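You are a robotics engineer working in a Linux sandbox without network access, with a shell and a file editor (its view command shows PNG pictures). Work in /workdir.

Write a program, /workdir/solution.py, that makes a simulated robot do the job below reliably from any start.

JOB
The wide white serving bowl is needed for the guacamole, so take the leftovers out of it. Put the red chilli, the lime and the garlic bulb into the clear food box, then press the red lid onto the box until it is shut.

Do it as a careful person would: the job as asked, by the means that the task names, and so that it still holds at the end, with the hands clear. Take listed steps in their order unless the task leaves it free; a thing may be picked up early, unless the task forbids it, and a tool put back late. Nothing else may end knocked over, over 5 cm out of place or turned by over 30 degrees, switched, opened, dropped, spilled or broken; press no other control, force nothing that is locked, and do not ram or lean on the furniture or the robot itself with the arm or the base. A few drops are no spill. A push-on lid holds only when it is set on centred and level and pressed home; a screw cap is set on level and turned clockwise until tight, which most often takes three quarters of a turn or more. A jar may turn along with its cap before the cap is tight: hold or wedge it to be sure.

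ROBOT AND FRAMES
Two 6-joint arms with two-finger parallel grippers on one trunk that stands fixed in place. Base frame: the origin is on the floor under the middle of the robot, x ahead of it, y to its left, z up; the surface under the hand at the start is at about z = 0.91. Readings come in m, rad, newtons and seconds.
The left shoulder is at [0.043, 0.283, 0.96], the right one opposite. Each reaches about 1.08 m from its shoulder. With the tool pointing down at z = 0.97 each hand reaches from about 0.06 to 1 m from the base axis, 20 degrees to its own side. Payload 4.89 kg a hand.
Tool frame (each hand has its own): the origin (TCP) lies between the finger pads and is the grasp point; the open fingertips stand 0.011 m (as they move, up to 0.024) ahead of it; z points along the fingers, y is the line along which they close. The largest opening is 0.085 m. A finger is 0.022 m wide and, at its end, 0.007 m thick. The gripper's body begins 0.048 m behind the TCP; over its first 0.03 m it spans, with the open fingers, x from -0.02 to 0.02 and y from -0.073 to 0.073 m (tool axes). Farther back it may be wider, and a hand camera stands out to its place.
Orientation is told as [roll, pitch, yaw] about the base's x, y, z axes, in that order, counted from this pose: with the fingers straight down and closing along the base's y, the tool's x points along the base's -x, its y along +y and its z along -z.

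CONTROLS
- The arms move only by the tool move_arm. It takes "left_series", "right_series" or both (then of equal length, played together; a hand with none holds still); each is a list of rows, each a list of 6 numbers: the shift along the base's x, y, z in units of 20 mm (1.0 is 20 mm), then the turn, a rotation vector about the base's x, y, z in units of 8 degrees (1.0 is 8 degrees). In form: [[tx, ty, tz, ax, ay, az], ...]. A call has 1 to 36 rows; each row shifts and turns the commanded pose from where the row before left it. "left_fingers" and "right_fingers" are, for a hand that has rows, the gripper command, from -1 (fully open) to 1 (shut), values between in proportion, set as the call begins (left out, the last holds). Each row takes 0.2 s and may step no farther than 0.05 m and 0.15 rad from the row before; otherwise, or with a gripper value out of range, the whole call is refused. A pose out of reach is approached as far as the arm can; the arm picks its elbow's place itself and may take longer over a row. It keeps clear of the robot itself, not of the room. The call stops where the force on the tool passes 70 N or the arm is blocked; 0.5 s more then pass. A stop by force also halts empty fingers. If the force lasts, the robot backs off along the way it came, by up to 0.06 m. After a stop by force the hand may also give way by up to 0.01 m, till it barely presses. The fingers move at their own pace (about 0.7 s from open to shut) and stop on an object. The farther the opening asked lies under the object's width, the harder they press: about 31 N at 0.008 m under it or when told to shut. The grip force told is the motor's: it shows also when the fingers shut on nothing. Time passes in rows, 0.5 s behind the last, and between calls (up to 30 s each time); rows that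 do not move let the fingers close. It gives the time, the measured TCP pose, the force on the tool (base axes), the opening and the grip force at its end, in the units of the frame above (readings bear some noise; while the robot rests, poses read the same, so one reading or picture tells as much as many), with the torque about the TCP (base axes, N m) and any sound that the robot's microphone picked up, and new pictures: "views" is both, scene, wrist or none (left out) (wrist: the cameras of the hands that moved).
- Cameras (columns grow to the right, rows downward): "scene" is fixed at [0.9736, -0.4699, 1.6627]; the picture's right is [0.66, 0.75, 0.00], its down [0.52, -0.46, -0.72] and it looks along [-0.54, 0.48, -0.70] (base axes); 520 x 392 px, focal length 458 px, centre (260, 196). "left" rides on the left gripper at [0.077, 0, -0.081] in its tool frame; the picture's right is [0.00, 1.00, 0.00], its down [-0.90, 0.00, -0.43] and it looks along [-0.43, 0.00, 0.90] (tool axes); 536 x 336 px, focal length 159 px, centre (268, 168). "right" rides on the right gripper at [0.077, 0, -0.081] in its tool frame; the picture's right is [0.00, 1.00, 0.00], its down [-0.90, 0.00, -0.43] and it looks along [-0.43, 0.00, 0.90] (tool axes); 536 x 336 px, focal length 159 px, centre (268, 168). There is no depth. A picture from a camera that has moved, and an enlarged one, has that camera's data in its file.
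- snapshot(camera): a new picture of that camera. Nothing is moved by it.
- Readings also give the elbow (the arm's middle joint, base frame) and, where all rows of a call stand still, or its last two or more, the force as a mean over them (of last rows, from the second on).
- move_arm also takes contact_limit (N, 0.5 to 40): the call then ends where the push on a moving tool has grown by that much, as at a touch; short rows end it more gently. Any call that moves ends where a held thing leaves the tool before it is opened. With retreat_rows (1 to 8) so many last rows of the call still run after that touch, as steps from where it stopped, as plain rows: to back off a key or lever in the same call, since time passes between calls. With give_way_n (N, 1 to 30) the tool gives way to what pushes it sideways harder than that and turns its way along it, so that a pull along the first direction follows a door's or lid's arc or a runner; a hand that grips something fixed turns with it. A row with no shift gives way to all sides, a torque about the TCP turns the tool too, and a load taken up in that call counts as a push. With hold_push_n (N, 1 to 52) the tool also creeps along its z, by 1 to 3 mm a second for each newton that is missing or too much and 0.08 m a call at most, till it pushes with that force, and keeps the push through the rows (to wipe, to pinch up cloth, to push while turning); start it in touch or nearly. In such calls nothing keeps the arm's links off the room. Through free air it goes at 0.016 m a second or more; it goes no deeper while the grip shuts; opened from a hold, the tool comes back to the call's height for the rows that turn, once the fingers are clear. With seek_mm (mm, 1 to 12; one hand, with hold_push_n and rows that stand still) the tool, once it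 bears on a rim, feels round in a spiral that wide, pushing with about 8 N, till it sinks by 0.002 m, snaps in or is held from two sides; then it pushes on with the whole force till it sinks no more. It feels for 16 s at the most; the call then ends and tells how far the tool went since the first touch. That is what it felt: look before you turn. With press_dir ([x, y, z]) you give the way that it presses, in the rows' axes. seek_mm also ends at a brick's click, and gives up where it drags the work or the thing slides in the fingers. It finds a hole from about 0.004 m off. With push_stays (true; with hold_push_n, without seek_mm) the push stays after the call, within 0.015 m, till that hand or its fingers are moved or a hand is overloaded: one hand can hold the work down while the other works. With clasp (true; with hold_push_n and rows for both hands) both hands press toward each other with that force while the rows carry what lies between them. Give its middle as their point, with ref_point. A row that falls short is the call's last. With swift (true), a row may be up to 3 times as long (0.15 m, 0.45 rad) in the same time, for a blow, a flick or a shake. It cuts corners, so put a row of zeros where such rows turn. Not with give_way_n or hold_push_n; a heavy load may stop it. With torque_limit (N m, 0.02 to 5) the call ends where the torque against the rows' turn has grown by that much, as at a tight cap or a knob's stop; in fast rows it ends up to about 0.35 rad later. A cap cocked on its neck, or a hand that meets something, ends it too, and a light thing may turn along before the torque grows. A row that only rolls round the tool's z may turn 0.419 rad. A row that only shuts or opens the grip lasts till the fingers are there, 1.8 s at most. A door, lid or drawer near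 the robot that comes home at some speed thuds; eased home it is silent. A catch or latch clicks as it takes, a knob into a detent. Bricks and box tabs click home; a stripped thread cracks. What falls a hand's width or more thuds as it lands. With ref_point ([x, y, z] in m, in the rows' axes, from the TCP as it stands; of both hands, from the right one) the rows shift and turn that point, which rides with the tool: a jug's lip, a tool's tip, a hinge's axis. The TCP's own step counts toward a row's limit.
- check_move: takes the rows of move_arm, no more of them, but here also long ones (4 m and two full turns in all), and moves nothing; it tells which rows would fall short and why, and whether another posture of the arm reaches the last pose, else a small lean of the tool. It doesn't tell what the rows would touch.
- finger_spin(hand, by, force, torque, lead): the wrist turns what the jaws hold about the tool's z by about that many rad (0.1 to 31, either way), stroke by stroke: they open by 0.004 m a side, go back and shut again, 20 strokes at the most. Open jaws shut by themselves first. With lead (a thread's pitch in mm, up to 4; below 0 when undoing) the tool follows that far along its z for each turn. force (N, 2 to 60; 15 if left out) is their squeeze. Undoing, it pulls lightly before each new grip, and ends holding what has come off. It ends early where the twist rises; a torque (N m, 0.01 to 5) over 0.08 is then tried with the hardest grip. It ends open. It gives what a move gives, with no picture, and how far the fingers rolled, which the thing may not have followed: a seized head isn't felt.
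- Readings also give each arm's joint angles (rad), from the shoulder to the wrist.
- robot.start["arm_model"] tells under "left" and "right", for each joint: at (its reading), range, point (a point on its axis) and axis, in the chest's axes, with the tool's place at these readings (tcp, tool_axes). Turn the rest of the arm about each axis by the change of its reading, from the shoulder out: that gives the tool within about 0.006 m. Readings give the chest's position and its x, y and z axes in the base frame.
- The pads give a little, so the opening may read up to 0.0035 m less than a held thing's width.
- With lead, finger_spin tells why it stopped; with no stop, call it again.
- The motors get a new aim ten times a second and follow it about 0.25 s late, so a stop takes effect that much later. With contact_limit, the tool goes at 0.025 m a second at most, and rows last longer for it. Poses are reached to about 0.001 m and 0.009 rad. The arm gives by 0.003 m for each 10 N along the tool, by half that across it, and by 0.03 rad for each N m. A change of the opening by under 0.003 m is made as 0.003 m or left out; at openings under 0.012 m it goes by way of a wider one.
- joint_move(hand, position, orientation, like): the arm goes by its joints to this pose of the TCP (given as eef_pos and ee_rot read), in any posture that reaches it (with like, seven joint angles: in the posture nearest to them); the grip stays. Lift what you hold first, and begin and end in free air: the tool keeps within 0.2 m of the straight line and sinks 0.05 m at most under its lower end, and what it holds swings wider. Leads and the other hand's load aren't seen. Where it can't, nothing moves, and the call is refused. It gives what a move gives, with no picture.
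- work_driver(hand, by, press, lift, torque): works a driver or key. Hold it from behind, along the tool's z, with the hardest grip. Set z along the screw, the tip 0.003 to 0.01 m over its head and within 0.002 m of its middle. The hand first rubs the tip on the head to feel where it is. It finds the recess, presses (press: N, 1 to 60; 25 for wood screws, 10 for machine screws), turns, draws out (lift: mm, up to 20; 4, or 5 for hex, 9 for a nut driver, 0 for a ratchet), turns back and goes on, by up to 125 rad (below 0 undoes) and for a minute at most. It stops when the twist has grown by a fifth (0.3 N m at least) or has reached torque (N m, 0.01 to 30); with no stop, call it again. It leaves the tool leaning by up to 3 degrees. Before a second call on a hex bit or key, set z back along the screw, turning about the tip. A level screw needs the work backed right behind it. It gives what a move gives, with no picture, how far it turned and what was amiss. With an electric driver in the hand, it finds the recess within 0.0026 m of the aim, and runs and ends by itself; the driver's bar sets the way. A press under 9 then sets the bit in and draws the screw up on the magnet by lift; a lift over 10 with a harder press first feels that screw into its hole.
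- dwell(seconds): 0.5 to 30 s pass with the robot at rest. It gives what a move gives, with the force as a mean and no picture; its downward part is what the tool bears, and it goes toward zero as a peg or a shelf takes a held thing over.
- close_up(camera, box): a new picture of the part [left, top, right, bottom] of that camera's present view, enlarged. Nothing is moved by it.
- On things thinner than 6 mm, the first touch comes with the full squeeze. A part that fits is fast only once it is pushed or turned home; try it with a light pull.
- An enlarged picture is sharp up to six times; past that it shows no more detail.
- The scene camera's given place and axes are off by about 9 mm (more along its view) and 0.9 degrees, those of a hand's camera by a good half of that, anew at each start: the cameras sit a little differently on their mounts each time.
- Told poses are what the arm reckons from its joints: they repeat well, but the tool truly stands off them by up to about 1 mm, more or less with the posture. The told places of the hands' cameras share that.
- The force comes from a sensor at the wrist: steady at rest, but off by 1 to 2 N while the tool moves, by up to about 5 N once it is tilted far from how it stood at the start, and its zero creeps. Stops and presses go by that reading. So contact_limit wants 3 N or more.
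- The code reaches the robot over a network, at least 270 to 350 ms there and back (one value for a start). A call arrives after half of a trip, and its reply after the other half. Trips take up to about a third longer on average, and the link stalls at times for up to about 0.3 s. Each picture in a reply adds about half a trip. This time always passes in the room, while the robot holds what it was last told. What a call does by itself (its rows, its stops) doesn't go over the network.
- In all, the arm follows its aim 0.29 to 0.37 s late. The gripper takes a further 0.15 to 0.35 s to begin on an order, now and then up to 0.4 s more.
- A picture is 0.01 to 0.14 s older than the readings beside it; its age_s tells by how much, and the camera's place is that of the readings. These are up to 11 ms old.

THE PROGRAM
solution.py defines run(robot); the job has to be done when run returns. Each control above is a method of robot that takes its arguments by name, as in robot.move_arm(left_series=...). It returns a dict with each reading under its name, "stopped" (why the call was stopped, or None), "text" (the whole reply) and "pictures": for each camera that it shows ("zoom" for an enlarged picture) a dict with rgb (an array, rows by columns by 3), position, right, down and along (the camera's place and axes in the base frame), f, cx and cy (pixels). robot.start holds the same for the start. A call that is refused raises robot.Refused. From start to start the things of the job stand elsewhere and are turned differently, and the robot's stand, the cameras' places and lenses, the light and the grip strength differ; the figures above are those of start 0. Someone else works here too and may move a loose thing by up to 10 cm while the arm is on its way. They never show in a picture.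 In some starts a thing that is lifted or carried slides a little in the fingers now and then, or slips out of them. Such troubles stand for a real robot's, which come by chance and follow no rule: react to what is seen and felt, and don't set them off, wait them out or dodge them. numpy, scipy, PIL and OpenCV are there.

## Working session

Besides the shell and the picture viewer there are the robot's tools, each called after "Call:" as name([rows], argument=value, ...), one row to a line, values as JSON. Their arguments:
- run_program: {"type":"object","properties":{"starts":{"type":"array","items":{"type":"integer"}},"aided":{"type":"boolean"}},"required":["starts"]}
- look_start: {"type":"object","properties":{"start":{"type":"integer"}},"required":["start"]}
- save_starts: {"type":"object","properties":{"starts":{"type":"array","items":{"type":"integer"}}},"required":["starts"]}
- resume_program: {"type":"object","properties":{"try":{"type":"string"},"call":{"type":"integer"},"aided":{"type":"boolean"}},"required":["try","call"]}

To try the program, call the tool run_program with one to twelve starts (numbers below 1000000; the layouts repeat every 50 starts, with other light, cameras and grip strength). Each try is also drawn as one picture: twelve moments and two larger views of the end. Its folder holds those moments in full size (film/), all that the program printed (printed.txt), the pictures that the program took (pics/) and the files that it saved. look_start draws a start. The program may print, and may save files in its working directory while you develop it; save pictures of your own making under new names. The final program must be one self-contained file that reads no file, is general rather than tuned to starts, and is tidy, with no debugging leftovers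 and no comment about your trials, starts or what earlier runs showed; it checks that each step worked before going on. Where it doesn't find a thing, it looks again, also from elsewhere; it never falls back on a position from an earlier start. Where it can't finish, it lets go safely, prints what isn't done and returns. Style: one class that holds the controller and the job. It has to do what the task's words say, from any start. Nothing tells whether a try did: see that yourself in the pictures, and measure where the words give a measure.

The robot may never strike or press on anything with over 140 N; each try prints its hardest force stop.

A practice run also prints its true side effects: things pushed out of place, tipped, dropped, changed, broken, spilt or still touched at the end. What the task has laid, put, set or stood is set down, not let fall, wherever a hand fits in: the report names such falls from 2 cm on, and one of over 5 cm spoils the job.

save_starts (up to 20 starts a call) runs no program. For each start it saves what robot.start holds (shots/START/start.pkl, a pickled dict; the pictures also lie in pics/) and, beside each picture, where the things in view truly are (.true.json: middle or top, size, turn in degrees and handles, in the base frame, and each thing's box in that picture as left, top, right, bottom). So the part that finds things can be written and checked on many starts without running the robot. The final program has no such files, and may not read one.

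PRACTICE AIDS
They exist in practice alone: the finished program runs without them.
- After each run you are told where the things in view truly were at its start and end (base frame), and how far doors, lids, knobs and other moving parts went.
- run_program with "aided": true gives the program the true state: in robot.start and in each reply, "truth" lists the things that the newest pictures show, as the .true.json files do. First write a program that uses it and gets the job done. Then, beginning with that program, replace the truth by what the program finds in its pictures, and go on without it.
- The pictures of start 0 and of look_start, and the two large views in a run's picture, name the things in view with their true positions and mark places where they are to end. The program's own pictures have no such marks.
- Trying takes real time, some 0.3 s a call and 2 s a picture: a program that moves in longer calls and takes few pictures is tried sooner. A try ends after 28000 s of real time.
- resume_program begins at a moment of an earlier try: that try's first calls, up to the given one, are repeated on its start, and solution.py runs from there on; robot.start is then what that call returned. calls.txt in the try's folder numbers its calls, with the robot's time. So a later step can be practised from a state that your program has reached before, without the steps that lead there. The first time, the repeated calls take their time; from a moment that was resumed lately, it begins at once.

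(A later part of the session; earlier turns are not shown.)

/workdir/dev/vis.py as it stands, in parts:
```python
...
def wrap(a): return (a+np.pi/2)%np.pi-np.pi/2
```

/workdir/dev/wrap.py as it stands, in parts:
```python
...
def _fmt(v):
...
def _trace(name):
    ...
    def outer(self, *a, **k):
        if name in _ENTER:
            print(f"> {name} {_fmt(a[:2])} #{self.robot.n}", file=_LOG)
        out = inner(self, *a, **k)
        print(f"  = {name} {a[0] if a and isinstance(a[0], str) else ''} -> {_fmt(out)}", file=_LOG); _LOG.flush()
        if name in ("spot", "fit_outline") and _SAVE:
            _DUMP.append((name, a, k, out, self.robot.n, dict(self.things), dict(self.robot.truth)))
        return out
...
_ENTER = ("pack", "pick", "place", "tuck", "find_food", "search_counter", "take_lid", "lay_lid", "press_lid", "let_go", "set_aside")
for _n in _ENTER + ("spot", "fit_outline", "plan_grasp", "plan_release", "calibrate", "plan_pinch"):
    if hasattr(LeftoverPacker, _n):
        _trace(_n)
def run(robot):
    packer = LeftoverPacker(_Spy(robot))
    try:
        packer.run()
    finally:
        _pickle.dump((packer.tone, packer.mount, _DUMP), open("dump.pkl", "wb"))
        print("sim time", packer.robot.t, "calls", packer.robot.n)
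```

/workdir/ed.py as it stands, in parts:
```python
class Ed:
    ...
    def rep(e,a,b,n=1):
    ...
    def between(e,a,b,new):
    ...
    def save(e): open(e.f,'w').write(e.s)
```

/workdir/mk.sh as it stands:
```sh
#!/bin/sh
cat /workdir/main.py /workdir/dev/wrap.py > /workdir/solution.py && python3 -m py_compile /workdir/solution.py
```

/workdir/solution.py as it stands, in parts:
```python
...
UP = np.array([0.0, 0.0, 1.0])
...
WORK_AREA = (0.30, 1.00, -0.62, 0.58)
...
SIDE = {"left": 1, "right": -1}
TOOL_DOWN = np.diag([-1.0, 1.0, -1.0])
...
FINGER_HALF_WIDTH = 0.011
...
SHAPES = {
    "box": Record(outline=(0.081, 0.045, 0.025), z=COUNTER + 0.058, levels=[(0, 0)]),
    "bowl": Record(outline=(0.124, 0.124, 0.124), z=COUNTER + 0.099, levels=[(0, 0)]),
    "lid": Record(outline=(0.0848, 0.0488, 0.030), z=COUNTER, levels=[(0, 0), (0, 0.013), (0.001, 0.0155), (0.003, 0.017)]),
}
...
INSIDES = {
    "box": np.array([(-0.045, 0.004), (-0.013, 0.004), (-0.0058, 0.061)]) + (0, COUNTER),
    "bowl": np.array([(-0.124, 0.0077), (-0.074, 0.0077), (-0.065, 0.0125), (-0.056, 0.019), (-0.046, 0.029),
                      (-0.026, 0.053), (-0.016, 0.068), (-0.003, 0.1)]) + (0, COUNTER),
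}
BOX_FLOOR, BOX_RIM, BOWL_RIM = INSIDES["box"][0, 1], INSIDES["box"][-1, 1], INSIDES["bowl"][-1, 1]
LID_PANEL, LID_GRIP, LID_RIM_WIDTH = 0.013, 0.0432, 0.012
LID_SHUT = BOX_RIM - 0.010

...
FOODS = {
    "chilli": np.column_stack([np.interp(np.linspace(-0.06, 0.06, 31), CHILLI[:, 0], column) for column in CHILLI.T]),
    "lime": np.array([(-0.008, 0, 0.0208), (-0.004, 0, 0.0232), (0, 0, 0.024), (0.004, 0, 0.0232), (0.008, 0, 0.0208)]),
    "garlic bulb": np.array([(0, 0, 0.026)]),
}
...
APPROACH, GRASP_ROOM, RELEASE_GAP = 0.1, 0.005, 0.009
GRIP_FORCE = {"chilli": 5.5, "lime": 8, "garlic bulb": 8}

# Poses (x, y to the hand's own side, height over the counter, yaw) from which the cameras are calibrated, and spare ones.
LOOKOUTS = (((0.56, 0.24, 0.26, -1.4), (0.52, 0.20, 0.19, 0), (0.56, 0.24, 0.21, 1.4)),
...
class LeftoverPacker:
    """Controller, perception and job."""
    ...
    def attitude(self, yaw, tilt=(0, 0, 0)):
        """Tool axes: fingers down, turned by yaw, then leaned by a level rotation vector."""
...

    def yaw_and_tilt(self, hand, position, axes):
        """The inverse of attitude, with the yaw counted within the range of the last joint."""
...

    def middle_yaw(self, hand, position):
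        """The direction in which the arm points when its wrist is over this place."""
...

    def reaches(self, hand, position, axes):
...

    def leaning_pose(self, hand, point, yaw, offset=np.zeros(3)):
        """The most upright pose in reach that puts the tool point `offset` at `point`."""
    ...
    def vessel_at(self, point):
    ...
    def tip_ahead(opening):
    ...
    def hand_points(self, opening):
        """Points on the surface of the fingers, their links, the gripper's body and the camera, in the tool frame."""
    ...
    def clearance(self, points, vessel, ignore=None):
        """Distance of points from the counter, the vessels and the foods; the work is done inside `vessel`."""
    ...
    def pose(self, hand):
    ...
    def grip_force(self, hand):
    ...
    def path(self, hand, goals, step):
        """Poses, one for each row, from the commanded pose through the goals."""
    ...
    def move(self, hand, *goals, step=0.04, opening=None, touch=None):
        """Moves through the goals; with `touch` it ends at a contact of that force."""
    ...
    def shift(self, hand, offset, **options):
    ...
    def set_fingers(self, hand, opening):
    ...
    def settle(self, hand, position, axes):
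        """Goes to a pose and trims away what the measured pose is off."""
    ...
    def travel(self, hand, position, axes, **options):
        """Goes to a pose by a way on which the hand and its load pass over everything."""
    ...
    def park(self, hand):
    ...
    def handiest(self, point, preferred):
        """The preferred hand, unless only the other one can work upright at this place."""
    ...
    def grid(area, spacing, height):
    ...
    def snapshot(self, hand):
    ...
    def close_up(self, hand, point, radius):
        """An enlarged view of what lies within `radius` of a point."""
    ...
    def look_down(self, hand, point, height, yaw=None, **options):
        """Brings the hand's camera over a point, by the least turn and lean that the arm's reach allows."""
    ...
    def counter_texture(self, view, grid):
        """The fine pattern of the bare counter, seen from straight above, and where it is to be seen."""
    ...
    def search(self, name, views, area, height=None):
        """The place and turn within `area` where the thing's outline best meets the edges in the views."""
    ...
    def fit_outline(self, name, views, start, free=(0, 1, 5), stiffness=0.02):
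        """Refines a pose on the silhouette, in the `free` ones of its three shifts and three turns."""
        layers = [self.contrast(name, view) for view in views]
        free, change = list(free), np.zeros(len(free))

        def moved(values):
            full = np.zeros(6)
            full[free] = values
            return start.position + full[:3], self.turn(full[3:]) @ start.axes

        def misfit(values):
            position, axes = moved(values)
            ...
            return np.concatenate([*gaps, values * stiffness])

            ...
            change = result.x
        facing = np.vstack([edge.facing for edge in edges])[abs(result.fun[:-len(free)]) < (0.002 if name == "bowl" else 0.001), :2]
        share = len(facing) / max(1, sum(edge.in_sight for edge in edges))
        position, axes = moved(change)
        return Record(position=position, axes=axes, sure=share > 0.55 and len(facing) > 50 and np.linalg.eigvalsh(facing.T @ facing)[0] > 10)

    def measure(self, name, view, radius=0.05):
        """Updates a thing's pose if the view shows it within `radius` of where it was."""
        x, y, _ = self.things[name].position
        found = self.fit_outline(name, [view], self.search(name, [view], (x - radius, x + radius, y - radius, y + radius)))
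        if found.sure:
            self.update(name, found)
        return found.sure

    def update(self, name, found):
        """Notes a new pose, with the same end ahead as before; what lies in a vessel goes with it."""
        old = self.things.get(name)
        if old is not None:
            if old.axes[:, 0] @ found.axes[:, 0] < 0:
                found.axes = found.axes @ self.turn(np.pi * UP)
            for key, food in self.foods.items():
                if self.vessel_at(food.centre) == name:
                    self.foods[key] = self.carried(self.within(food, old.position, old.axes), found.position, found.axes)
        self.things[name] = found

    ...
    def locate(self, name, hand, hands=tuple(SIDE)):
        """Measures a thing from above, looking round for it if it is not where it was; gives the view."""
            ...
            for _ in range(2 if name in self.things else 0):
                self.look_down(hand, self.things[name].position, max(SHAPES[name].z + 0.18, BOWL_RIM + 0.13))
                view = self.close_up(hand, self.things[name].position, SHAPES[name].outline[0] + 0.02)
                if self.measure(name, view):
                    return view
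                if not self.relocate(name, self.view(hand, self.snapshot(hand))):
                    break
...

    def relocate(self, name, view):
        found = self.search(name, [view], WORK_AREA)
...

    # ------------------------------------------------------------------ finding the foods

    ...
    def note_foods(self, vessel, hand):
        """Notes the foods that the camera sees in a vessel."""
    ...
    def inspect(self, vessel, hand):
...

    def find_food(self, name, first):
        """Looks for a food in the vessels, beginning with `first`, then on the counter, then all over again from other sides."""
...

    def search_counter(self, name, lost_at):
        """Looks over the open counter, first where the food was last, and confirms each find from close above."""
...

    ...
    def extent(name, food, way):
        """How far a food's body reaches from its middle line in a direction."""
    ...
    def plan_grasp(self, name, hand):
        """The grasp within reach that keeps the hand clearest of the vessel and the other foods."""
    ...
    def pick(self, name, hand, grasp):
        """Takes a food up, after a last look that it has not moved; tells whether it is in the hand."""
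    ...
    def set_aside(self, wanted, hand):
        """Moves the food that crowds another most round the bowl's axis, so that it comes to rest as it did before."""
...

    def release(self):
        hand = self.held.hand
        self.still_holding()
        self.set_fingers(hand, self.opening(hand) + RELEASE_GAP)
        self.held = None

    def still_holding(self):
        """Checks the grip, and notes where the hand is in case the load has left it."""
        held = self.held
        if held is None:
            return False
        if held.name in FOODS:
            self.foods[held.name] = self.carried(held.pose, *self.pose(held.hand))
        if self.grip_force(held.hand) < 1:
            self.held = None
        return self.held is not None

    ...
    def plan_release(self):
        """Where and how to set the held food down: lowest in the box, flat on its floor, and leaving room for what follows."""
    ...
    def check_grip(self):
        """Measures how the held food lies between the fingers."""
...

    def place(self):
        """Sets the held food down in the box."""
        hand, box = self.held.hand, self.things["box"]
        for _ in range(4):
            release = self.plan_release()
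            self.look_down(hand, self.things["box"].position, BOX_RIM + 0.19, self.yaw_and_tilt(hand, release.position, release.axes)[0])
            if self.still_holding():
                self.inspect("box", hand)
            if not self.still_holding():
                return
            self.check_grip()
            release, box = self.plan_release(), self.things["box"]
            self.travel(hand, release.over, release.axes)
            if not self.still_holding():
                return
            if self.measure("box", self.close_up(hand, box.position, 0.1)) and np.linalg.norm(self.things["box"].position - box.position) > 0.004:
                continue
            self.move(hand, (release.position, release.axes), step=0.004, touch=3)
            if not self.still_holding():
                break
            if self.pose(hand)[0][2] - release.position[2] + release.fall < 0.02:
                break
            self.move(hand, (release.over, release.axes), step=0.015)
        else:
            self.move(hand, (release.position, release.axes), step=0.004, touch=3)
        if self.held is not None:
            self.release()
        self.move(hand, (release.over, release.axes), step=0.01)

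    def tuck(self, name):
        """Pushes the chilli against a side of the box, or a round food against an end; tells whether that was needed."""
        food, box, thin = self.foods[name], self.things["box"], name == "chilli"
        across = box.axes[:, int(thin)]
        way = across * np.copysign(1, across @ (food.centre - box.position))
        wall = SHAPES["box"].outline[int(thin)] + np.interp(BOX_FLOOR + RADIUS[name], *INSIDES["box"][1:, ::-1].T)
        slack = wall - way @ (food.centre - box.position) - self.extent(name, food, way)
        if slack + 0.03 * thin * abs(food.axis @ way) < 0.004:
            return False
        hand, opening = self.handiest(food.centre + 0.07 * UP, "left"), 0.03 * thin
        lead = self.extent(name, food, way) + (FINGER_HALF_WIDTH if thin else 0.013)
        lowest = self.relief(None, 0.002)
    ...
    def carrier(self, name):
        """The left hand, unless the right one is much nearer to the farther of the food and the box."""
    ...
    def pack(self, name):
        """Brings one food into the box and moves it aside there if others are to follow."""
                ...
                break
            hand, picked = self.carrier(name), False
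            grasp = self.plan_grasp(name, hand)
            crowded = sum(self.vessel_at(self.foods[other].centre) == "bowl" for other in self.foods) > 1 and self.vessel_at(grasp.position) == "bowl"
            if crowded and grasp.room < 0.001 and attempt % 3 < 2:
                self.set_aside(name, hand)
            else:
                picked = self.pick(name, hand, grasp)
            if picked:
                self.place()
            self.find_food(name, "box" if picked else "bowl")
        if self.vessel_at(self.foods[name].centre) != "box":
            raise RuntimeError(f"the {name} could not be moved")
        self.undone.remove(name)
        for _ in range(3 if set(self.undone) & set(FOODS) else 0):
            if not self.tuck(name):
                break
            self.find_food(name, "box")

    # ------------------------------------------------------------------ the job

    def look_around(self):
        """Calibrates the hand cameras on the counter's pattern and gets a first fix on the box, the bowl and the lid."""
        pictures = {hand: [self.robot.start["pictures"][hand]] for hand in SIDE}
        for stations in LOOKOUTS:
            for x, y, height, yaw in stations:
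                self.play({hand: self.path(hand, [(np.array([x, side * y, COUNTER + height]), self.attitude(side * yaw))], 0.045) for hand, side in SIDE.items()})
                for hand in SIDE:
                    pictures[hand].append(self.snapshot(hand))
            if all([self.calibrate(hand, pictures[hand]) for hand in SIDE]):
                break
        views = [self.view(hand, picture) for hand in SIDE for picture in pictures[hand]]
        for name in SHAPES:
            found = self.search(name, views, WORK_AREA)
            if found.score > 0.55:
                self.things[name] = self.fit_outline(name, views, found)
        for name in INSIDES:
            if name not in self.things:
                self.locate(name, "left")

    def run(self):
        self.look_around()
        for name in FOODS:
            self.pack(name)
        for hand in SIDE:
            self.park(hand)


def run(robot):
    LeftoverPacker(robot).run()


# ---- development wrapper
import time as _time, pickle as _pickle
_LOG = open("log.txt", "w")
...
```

```bash
cd /workdir && cat dev/base.py | head -80; cat ed.py; cat dev/t11.py; tail -5 runs/015*/calls.txt; cat runs/015*/printed.txt | tail
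```

```text
import numpy as np, cv2, pickle
from scipy.spatial.transform import Rotation as Rot
R0=np.diag([-1.,1.,-1.])
def ori(yaw=0,pitch=0,roll=0):
    return Rot.from_euler('xyz',[roll,pitch,yaw]).as_matrix()@R0
class B:
    def __init__(s,robot):
        s.r=robot; s.last=robot.start; s.n=0; s.truth={}
        s.note(robot.start)
    def note(s,r):
        if 'left_eef_pos' in r: s.last=r
        t=r.get('truth')
        if t:
            if isinstance(t,dict) and 'things' in t: t=t['things']
            if isinstance(t,dict):
                for v in t.values():
                    for x in (v['things'] if isinstance(v,dict) else v): s.truth[x['name']]=x
            else:
                for x in t: s.truth[x['name']]=x
        return r
    def pos(s,h): return np.array(s.last[h+'_eef_pos'])
    def rot(s,h): return Rot.from_euler('xyz',s.last[h+'_ee_rot']).as_matrix()@R0
    def rows(s,h,p,R=None,step=0.04,turn=0.14,n=None):
        d=np.array(p)-s.pos(h); w=np.zeros(3) if R is None else Rot.from_matrix(R@s.rot(h).T).as_rotvec()
        k=max(1,int(np.ceil(np.linalg.norm(d)/step)),int(np.ceil(np.linalg.norm(w)/turn)),n or 1)
        return [list(d/k/0.02)+list(w/k/np.radians(8))]*k
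    def go(s,h,p,R=None,step=0.04,f=None,**kw):
        rows=s.rows(h,p,R,step)
        if f is not None: kw[h+'_fingers']=f
        r=s.note(s.r.move_arm(**{h+'_series':rows},**kw))
        print('go',h,np.round(p,4),'->',r[h+'_eef_pos'],r[h+'_ee_rot'],'F',r[h+'_contact_force'],'w',r[h+'_width'],r['stopped'],'t',r['t'])
        return r
    def grip(s,h,f,n=3):
        r=s.note(s.r.move_arm(**{h+'_series':[[0]*6]*n,h+'_fingers':f}))
        print('grip',h,f,r[h+'_width'],r[h+'_finger_force'],r[h+'_contact_force'],r['t'])
        return r
    def snap(s,c):
        r=s.note(s.r.snapshot(camera=c)); return r['pictures'][c]
    def zoom(s,c,box):
        r=s.note(s.r.close_up(camera=c,box=[float(b) for b in box])); return r['pictures']['zoom']
    def proj(s,p,X):
        d=np.array(X)-p['position']; z=d@p['along']
        return np.stack([p['cx']+p['f']*(d@p['right'])/z,p['cy']+p['f']*(d@p['down'])/z],-1)
    def zoomat(s,c,p,X,half):
        u=s.proj(p,X); H,W=p['rgb'].shape[:2]
        hw=half; hh=half*H/W
        u0=np.clip(u[0],hw,W-hw); v0=np.clip(u[1],hh,H-hh)
        return s.zoom(c,[u0-hw,v0-hh,u0+hw,v0+hh])
    def tr(s,name,cam='scene'):
        s.snap(cam); t=s.truth[name]; print('   TRUE',name,t['centre'],t['yaw'],t['tilt'],t['foot_top_z']); return np.array(t['centre']),np.radians(t['yaw'])
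    def down(s,h,dist,lim=3,step=0.0015,**kw):
        n=int(np.ceil(dist/step))
        r=s.note(s.r.move_arm(**{h+'_series':[[0,0,-dist/n/0.02,0,0,0]]*min(n,36)},contact_limit=lim,**kw))
        print('   DOWN',r[h+'_eef_pos'],r[h+'_contact_force'],r[h+'_wrist_torque'],str(r['stopped'])[:70],[l for l in r['text'].split('\n') if 'sound' in l or 'hear' in l])
        return r
def fw(w): return 1-2*w/0.085
def both(b,pl,Rl,pr,Rr,**kw):
    n=max(len(b.rows('left',pl,Rl,0.045)),len(b.rows('right',pr,Rr,0.045)))
    r=b.note(b.r.move_arm(left_series=b.rows('left',pl,Rl,1,1,n),right_series=b.rows('right',pr,Rr,1,1,n),**kw))
    print('both',r['left_eef_pos'],r['left_ee_rot'],r['right_eef_pos'],r['right_ee_rot'],r['stopped'],r['t'])
    return r
def camover(c,z,yaw,pitch=0):
    R=ori(yaw=yaw,pitch=pitch); p=np.array([c[0],c[1],z])-R@np.array([0.077,0,-0.081]); return p,R
class Ed:
    def __init__(e,f='/workdir/main.py'): e.f=f; e.s=open(f).read()
    def rep(e,a,b,n=1):
        assert e.s.count(a)>=1,a
        assert n==0 or e.s.count(a)==n,(a,e.s.count(a))
        e.s=e.s.replace(a,b)
    def between(e,a,b,new):
        i=e.s.index(a); j=e.s.index(b,i); e.s=e.s[:i]+new+e.s[j:]
    def save(e): open(e.f,'w').write(e.s)
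from t6 import *
import glob
# refit the dumped spot calls of runs; args: name, out, runs...
name=sys.argv[1]; ims=[]
for run in sys.argv[3:]:
  tone,mount,dump=pickle.load(open(run+'/dump.pkl','rb')); P,_=packer(0); P.tone=tone; P.mount=mount
  for fn,a,k,out,n,things,truth in dump:
    if fn!='spot' or a[0]!=name: continue
    P.things=things; a=list(a)
    f=P.spot(*a,**k); fv=P.facing_view(a[1],a[2] if f is None else f.centre,0.075); im=cv2.convertScaleAbs(fv.rgb,alpha=1.3)
    for b in P.food_blobs(name,fv,P.vessel_at(a[2])=='bowl')[0]: im[b[:,1],b[:,0]]=(255,0,255)
    if f is not None: draw(P,fv,name,f,im)
    t='' if f is None else f'{f.error*1000:.1f} '+('' if name not in truth else str(np.round((f.centre-truth[name][0])*1000).astype(int)))
    cv2.putText(im,f'{run.split("/")[-1][:3]}#{n} {t}',(2,12),0,0.42,(255,255,0),1); ims.append(im[:214,:214])
st=int(sys.argv[2]); ims=ims[::st][:28]; ims+=[ims[0]*0]*(-len(ims)%7)
cv2.imwrite('/workdir/v/a.png',np.vstack([np.hstack(ims[i:i+7]) for i in range(0,len(ims),7)])[...,::-1])
150 318.0 s move_arm
151 319.8 s move_arm
152 320.1 s close_up
153 320.7 s close_up
154 325.7 s move_arm
sim time 325.7 calls 154
```

```bash
cd /workdir && cat > /tmp/e1.py <<'E'
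import sys; sys.path.insert(0,'/workdir')
from ed import Ed
e=Ed()
e.rep('''LID_PANEL, LID_GRIP, LID_RIM_WIDTH = 0.013, 0.0432, 0.012
''','''LID_PANEL, LID_GRIP, LID_RIM_WIDTH, LID_OPENING, LID_FORCE = 0.013, 0.0432, 0.012, 0.024, 38
''')
e.rep('''GRIP_FORCE = {"chilli": 5.5, "lime": 8, "garlic bulb": 8}
''','''GRIP_FORCE = {"chilli": 5.5, "lime": 8, "garlic bulb": 8}
TUCKED = {"chilli": 0.024, "lime": 0.037}
''')
# outline detection
e.between('''        facing = np.vstack([edge.facing''','''    def update(self, name, found):''','''        facing = np.vstack([edge.facing for edge in edges])[abs(result.fun[:-len(free)]) < (0.002 if name == "bowl" else 0.001), :2]
        share = len(facing) / max(1, sum(edge.in_sight for edge in edges))
        position, axes = moved(change)
        return Record(position=position, axes=axes, share=share, sure=share > 0.55 and len(facing) > 50 and np.linalg.eigvalsh(facing.T @ facing)[0] > 10)

    def detect(self, name, view, area=WORK_AREA):
        """Updates a thing's pose if the view shows it within the area. The lid may lie on the counter or on the box."""
        fits = [self.fit_outline(name, [view], self.search(name, [view], area))]
        if name == "lid" and fits[0].share < 0.8:
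            fits.append(self.fit_outline(name, [view], self.search(name, [view], area, BOX_RIM), range(6)))
        found = max(fits, key=lambda fit: (fit.sure, fit.share))
        if found.sure:
            self.update(name, found)
        return found.sure

    def measure(self, name, view):
        """Updates a thing's pose if the view shows it near where it was."""
        x, y, _ = self.things[name].position
        return self.detect(name, view, (x - 0.05, x + 0.05, y - 0.05, y + 0.05))

''')
e.between('''    def relocate(self, name, view):''','''    # ------------------------------------------------------------------ finding the foods''','')
e.rep('self.relocate(','self.detect(',0)
e.rep('''                self.look_down(hand, self.things[name].position, max(SHAPES[name].z + 0.18, BOWL_RIM + 0.13))
''','''                self.look_down(hand, self.things[name].position, max(self.things[name].position[2] + 0.18, BOWL_RIM + 0.13))
''')
# find_food
e.between('''    def find_food(self, name, first):''','''    def search_counter(''','''    def find_food(self, name, first, set_down=False):
        """Looks for a food in the vessels, beginning with `first`, then on the counter, then all over again from other sides.

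        A food that has just been set down in the box and is in neither vessel's picture lies hidden where it was put.
        """
        last = self.foods.pop(name, None)
        for turn in (0, 1.3):
            for vessel in sorted(INSIDES, key=lambda vessel: vessel != first):
                self.inspect(vessel, "left")
                if name not in self.foods and turn:
                    middle = self.middle_yaw("left", self.things[vessel].position)
                    yaw = self.yaw_and_tilt("left", *self.aim["left"])[0]
                    self.look_down("left", self.things[vessel].position, BOWL_RIM + 0.13, yaw - np.copysign(turn, yaw - middle))
                    self.note_foods(vessel, "left")
                if name in self.foods:
                    return
            if not set_down and self.search_counter(name, last and last.centre):
                return
        if not set_down:
            raise RuntimeError(f"the {name} was not found")
        self.foods[name] = last

''')
e.between('''    def place(self):''','''        lead = self.extent(name, food, way)''','''    def place(self):
        """Sets the held food down in the box; tells whether it stayed in the hand until then."""
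        hand = self.held.hand
        for tries_left in reversed(range(4)):
            release = self.plan_release()
            self.look_down(hand, self.things["box"].position, BOX_RIM + 0.19, self.yaw_and_tilt(hand, release.position, release.axes)[0])
            if self.still_holding():
                self.inspect("box", hand)
            if not self.still_holding():
                return False
            self.check_grip()
            release, box = self.plan_release(), self.things["box"]
            self.travel(hand, release.over, release.axes)
            if not self.still_holding():
                return False
            in_place = self.measure("box", self.close_up(hand, box.position, 0.1)) and np.linalg.norm(self.things["box"].position - box.position) < 0.004
            if not in_place and (self.things["box"] is not box or self.detect("box", self.view(hand, self.snapshot(hand)))):
                continue
            self.move(hand, (release.position, release.axes), step=0.004, touch=3)
            held_on = self.still_holding()
            if held_on and self.pose(hand)[0][2] - release.position[2] + release.fall < (0.022 if tries_left else 0.04):
                self.release()
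            self.move(hand, (release.over, release.axes), step=0.01)
            if self.held is None:
                return held_on
        raise RuntimeError(f"there was no way to set the {self.held.name} down in the box")

    def tuck(self, name, tolerance):
        """Pushes the chilli toward a side of the box, or the lime toward an end; tells whether that was needed."""
        food, box, thin = self.foods[name], self.things["box"], name == "chilli"
        across = box.axes[:, int(thin)]
        way = across * np.copysign(1, across @ (food.centre - box.position))
        slack = TUCKED[name] - way @ (food.centre - box.position)
        if slack + 0.03 * thin * abs(food.axis @ way) < tolerance:
            return False
        hand, opening = self.handiest(food.centre + 0.07 * UP, "left"), 0.03 * thin
''')
e.between('''            hand, picked = self.carrier(name), False''','''    # ------------------------------------------------------------------ the job''','''            hand, picked = self.carrier(name), False
            grasp = self.plan_grasp(name, hand)
            crowded = sum(self.vessel_at(self.foods[other].centre) == "bowl" for other in self.foods) > 1 and self.vessel_at(grasp.position) == "bowl"
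            if crowded and grasp.room < 0.001 and attempt % 3 < 2:
                self.set_aside(name, hand)
            else:
                picked = self.pick(name, hand, grasp)
            self.find_food(name, "box" if picked else "bowl", picked and self.place())
        if self.vessel_at(self.foods[name].centre) != "box":
            raise RuntimeError(f"the {name} could not be moved")
        self.undone.remove(name)
        for tolerance in (0.004, 0.011, 0.011) if name in TUCKED else ():
            if not self.tuck(name, tolerance):
                break
            self.find_food(name, "box", True)

    # ------------------------------------------------------------------ handling the lid

    @staticmethod
    def tool_for(grip, lid):
        """The tool's pose when it has a grip, given in the lid's frame, on the lid in this pose."""
        return lid.position + lid.axes @ grip.position, lid.axes @ grip.axes

    def seat(self, end):
        """The pose of the lid on the box's rim, turned by `end` against the box."""
        box = self.things["box"]
        return Record(position=np.append(box.position[:2], BOX_RIM), axes=box.axes @ self.turn(end * UP))

    def plan_pinch(self, view, avoid):
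        """The hand and the grip on a long side of the lid's rim that let it be taken up and laid on the box most upright."""
        lid, best = self.things["lid"], Record(cost=np.inf)
        beside = self.grid((-0.03, 0.03, 0.06, 0.09), 0.0015, 0) @ lid.axes.T
        for hand, side, flip, lean, end in product(SIDE, (-1, 1), (0, np.pi), np.radians([0, -8, 8, -16, 16, -24, 24]), (0, np.pi)):
            axes = self.attitude(flip, (0, lean, 0))
            tip = np.array([0, side * LID_GRIP, LID_PANEL + FINGER_HALF_WIDTH * abs(np.sin(lean))])
            grip = Record(position=tip - self.tip_ahead(LID_OPENING) * axes[:, 2], axes=axes)
            poses = [self.tool_for(grip, lid), self.tool_for(grip, self.seat(end))]
            if not all(self.reaches(hand, position + lift * UP, axes) for position, axes in poses for lift in (0, 0.025)):
                continue
            cost = 4 * abs(lean) + 0.6 * (side == avoid) + 0.3 * (1 - self.counter_texture(view, lid.position + side * beside)[1].mean())
            for position, axes in poses:
                cost += np.linalg.norm(position - self.base[hand]) + 0.04 * abs(self.yaw_and_tilt(hand, position, axes)[0] - self.middle_yaw(hand, position))
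            cost += 40 * max(0, 0.006 - self.clearance(self.hand_points(LID_OPENING) @ poses[0][1].T + poses[0][0], None).min())
            if cost < best.cost:
                best = Record(cost=cost, hand=hand, side=side, grip=grip, end=end)
        if not np.isfinite(best.cost):
            raise RuntimeError("no hand reaches both the lid and the box")
        return best

    def hover(self, hand, position, axes, **options):
        """Goes to a pose in the air or, if the arm is too short for it, leans the tool there."""
        if not self.reaches(hand, position, axes):
            position, axes = self.leaning_pose(hand, position, self.yaw_and_tilt(hand, position, axes)[0])
        return self.travel(hand, position, axes, **options)

    def take_lid(self, pinch):
        """Pinches the lid's rim, with the inner finger on its panel, and lifts it; tells whether it is in the hand."""
        hand, lid = pinch.hand, self.things["lid"]
        position, axes = self.tool_for(pinch.grip, lid)
        self.hover(hand, position + 0.07 * UP, axes, opening=LID_OPENING)
        if not self.measure("lid", self.view(hand, self.snapshot(hand))) or np.linalg.norm(self.things["lid"].position - lid.position) > 0.015:
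            return False
        position, axes = self.tool_for(pinch.grip, self.things["lid"])
        self.move(hand, (position + 0.045 * UP, axes))
        if self.move(hand, (position + 0.012 * UP, axes), step=0.005, touch=4):
            self.settle(hand, position + 0.012 * UP, axes)
            if not self.move(hand, (position - 0.007 * UP, axes), step=0.0012, touch=3):
                self.set_fingers(hand, 0)
                if abs(self.opening(hand) - LID_RIM_WIDTH) < 0.003:
                    self.held = Record(name="lid", hand=hand, grip=pinch.grip, taken_at=self.aim[hand])
                else:
                    self.set_fingers(hand, LID_OPENING)
        self.shift(hand, 0.025 * UP, step=0.008)
        return self.still_holding()

    def check_pinch(self, view):
        """Measures how the lid lies between the fingers; tells whether it is seen there."""
        position, axes = self.pose(self.held.hand)
        turned = axes @ self.held.grip.axes.T
        found = Record(position=position - turned @ self.held.grip.position, axes=turned)
        for _ in range(2):
            found = self.fit_outline("lid", [view], found, range(6))
        if found.sure:
            self.held.grip = Record(position=(position - found.position) @ found.axes, axes=found.axes.T @ axes)
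        return found.sure

    def lay_lid(self, end):
        """Lays the held lid on the box, aligned by a picture that shows both; tells whether it lies on the rim."""
        held, hand = self.held, self.held.hand
        for _ in range(4):
            box, seat = self.things["box"], self.seat(end)
            position, axes = self.tool_for(held.grip, seat)
            aside = 0.7 * (seat.position - position) - 0.025 * axes[:, 0]
            self.hover(hand, np.append((position + aside)[:2], position[2] + BOWL_RIM + 0.02 - BOX_RIM), axes)
            if not self.still_holding():
                return False
            view = self.view(hand, self.snapshot(hand))
            if not self.measure("box", view):
                self.locate("box", hand, (hand,))
            elif self.check_pinch(view) and np.linalg.norm(self.things["box"].position - box.position) < 0.015:
                break
        else:
            self.let_go()
            return False
        position, axes = self.tool_for(held.grip, self.seat(end))
        self.move(hand, (position + 0.04 * UP, axes), (position + 0.015 * UP, axes), step=0.015)
        self.settle(hand, position + 0.01 * UP, axes)
        self.move(hand, (position - 0.011 * UP, axes), step=0.0012, touch=3)
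        on_rim = self.still_holding() and self.pose(hand)[0][2] < position[2] + 0.004
        self.release()
        self.shift(hand, 0.025 * UP, step=0.008)
        return on_rim

    def press_lid(self, hand):
        """Presses on the middle of the lid with shut fingers; tells whether it snapped home."""
        middle = np.append(self.things["box"].position[:2], LID_SHUT + LID_PANEL)
        yaw = self.yaw_and_tilt(hand, *self.aim[hand])[0]
        axes = self.leaning_pose(hand, middle + 0.03 * UP, yaw, self.tip_ahead(0) * UP)[1]
        position = middle - self.tip_ahead(0) * axes[:, 2] + FINGER_HALF_WIDTH * abs(axes[2, 0]) * UP
        self.move(hand, (position + 0.03 * UP, axes), step=0.015, opening=0)
        self.heard = ""
        self.move(hand, (position - 0.02 * UP, axes), step=0.002, touch=LID_FORCE)
        home = self.pose(hand)[0][2] < position[2] + 0.002 and "snap" in self.heard
        self.move(hand, (position + 0.03 * UP, axes), step=0.008)
        return home

    def close_box(self):
        avoid = 0
        for _ in range(8):
            hand = self.handiest(self.things["lid"].position + 0.1 * UP, "right") if "lid" in self.things else "right"
            pinch = self.plan_pinch(self.locate("lid", hand), avoid)
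            if not self.take_lid(pinch):
                avoid = pinch.side
            elif self.lay_lid(pinch.end) and self.press_lid(pinch.hand):
                self.undone.remove("lid")
                return
        raise RuntimeError("the lid would not shut")

''')
e.between('''    def release(self):''','''    def still_holding(self):''','''    def release(self):
        if self.still_holding():
            self.set_fingers(self.held.hand, self.opening(self.held.hand) + RELEASE_GAP)
        self.held = None

    def let_go(self):
        """Puts whatever is held back where it was taken."""
        if self.still_holding():
            hand, (position, axes) = self.held.hand, self.held.taken_at
            self.hover(hand, position - APPROACH * axes[:, 2], axes)
            self.move(hand, (position - 0.003 * UP, axes), step=0.005, touch=3)
            self.release()
            self.shift(hand, -0.04 * axes[:, 2], step=0.012)

''')
e.rep('''        if self.grip_force(held.hand) < 1:
''','''        if self.grip_force(held.hand) < 1 or self.opening(held.hand) < 0.006:
''')
e.between('''    def run(self):''','''def run(robot):''','''    def run(self):
        try:
            self.look_around()
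            for name in FOODS:
                self.pack(name)
            self.close_box()
        except (RuntimeError, self.robot.Refused) as trouble:
            print(f"Stopped, because {trouble}. Not done: {', '.join(self.undone)}.")
            self.let_go()
        for hand in SIDE:
            self.park(hand)


''')
e.save()
E
python3 /tmp/e1.py && cat >> dev/wrap.py <<'E'
E
python3 - <<'E'
s=open('/workdir/dev/wrap.py').read()
s=s.replace('"calibrate", "plan_pinch")','"calibrate", "plan_pinch", "check_pinch")')
s=s.replace('''        print(f"  = {name} {a[0]''','''        if name == "check_pinch":
            g = self.held.grip; print("  grip", _fmt(g.position), np.round(np.degrees(Rotation.from_matrix(g.axes @ TOOL_DOWN).as_euler("ZYX")), 2), file=_LOG)
        print(f"  = {name} {a[0]''')
open('/workdir/dev/wrap.py','w').write(s)
E
./mk.sh && cat > /workdir/dev/lidonly.py <<'E'

def _lid_only(self):
    self.look_around()
    self.undone = ["lid"]
    self.close_box()
    for hand in SIDE:
        self.park(hand)
LeftoverPacker.run = _lid_only
E
cat dev/lidonly.py >> solution.py
```

```text
(no output)
```

Call:
run_program(starts=[0,3,9,21], aided=true)

```text
start 0: the program ran to its end; ended at 73 s after 33 calls; force stops 0; side effects: none; picture: runs/016_start0/film.png
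truly, at the start (base frame, m): chilli middle [0.694, 0.204, 0.928], turned -108.0 degrees; food box middle [0.652, -0.096, 0.94], turned 95.0 degrees; lime middle [0.665, 0.227, 0.941], turned -34.0 degrees; garlic bulb middle [0.645, 0.183, 0.948], turned -41.0 degrees; lid middle [0.63, -0.341, 0.918], turned -90.0 degrees; serving bowl middle [0.69, 0.2, 0.96], turned -90.0 degrees; black phone middle [0.828, -0.254, 0.914], turned -85.0 degrees
truly, at the end (base frame, m): chilli middle [0.694, 0.204, 0.928], turned -108.0 degrees; food box middle [0.652, -0.096, 0.94], turned 95.0 degrees; lime middle [0.665, 0.227, 0.941], turned -34.0 degrees; garlic bulb middle [0.645, 0.183, 0.948], turned -41.0 degrees; potato masher middle [0.71, 0.57, 0.94], turned -90.0 degrees
sim time 73.0 calls 33

start 3: the program crashed; ended at 3 s after 1 calls; force stops 0; side effects: none; picture: runs/016_start3/film.png
truly, at the start (base frame, m): chilli middle [0.744, 0.254, 0.928], turned -108.0 degrees; food box middle [0.826, -0.013, 0.94], turned 91.0 degrees; lime middle [0.715, 0.277, 0.941], turned -34.0 degrees; garlic bulb middle [0.695, 0.233, 0.948], turned -41.0 degrees; lid middle [0.582, -0.16, 0.918], turned -90.0 degrees
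truly, at the end (base frame, m): chilli middle [0.744, 0.254, 0.928], turned -108.0 degrees; food box middle [0.826, -0.013, 0.94], turned 91.0 degrees; lime middle [0.715, 0.277, 0.941], turned -34.0 degrees; garlic bulb middle [0.695, 0.233, 0.948], turned -41.0 degrees; lid middle [0.582, -0.16, 0.918], turned -90.0 degrees; serving bowl middle [0.74, 0.25, 0.96], turned -90.0 degrees; black phone middle [0.878, -0.204, 0.914], turned -85.0 degrees; third worktop cupboard drawer middle [0.685, 0.16, 0.761], slid to 0.0 (shut 0.0, open 0.34); fourth worktop cupboard drawer middle [0.685, -0.32, 0.761], slid to 0.0 (shut 0.0, open 0.34)
truly, parts that move: third worktop cupboard drawer slides from 0 (shut) to 340 (open) mm: 0 at the start, 0 to 0 on the way, 0 at the end; fourth worktop cupboard drawer slides from 0 (shut) to 340 (open) mm: 0 at the start, 0 to 0 on the way, 0 at the end
sim time 3.0 calls 1
Traceback (most recent call last):
  File "solution.py", line 1273, in run
    packer.run()
    ~~~~~~~~~~^^
  File "solution.py", line 1279, in _lid_only
    self.look_around()
    ~~~~~~~~~~~~~~~~^^
  File "solution.py", line 1188, in look_around
    self.play({hand: self.path(hand, [(np.array([x, side * y, COUNTER + height]), self.attitude(side * yaw))], 0.045) for hand, side in SIDE.items()})
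    ~~~~~~~~~^^^^^^^^^^^^^^^^^^^^^^^^^^^^^^^^^^^^^^^^^^^^^^^^^^^^^^^^^^^^^^^^^^^^^^^^^^^^^^^^^^^^^^^^^^^^^^^^^^^^^^^^^^^^^^^^^^^^^^^^^^^^^^^^^^^^^^^^^
  File "solution.py", line 259, in play
    self.reading = self.robot.move_arm(**series, **options)
                   ~~~~~~~~~~~~~~~~~~~^^^^^^^^^^^^^^^^^^^^^
  File "solution.py", line 1241, in call
    key = (x["centre"], x["yaw"], x["tilt"])
                        ~^^^^^^^
KeyError: 'yaw'

start 9: the program ran to its end; ended at 185 s after 88 calls; force stops 0; side effects: none; picture: runs/016_start9/film.png
truly, at the start (base frame, m): chilli middle [0.694, 0.204, 0.928], turned -108.0 degrees; food box middle [0.479, 0.062, 0.94], turned 89.0 degrees; lime middle [0.665, 0.227, 0.941], turned -34.0 degrees; garlic bulb middle [0.645, 0.183, 0.948], turned -41.0 degrees; lid middle [0.513, -0.21, 0.918], turned -90.0 degrees; serving bowl middle [0.69, 0.2, 0.96], turned -90.0 degrees
truly, at the end (base frame, m): chilli middle [0.694, 0.204, 0.928], turned -108.0 degrees; food box middle [0.478, 0.062, 0.94], turned 89.0 degrees; lime middle [0.665, 0.227, 0.941], turned -34.0 degrees; garlic bulb middle [0.645, 0.183, 0.948], turned -41.0 degrees; potato masher middle [0.71, 0.57, 0.94], turned -90.0 degrees
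sim time 184.4 calls 88

start 21: the program ran to its end; ended at 75 s after 37 calls; force stops 0; side effects: none; picture: runs/016_start21/film.png
truly, at the start (base frame, m): chilli middle [0.744, 0.154, 0.928], turned -108.0 degrees; food box middle [0.8, -0.128, 0.94], turned 10.0 degrees; lime middle [0.715, 0.177, 0.941], turned -34.0 degrees; garlic bulb middle [0.695, 0.133, 0.948], turned -41.0 degrees; lid middle [0.649, -0.26, 0.918], turned -90.0 degrees; black phone middle [0.878, -0.304, 0.914], turned -85.0 degrees; fourth worktop cupboard drawer middle [0.685, -0.42, 0.761], slid to 0.0 (shut 0.0, open 0.34)
truly, at the end (base frame, m): chilli middle [0.744, 0.154, 0.928], turned -108.0 degrees; food box middle [0.8, -0.128, 0.94], turned 10.0 degrees; lime middle [0.715, 0.177, 0.941], turned -34.0 degrees; garlic bulb middle [0.695, 0.133, 0.948], turned -41.0 degrees; potato masher middle [0.76, 0.52, 0.94], turned -90.0 degrees
truly, parts that move: fourth worktop cupboard drawer slides from 0 (shut) to 340 (open) mm: 0 at the start, 0 to 0 on the way, 0 at the end
sim time 74.4 calls 37
```

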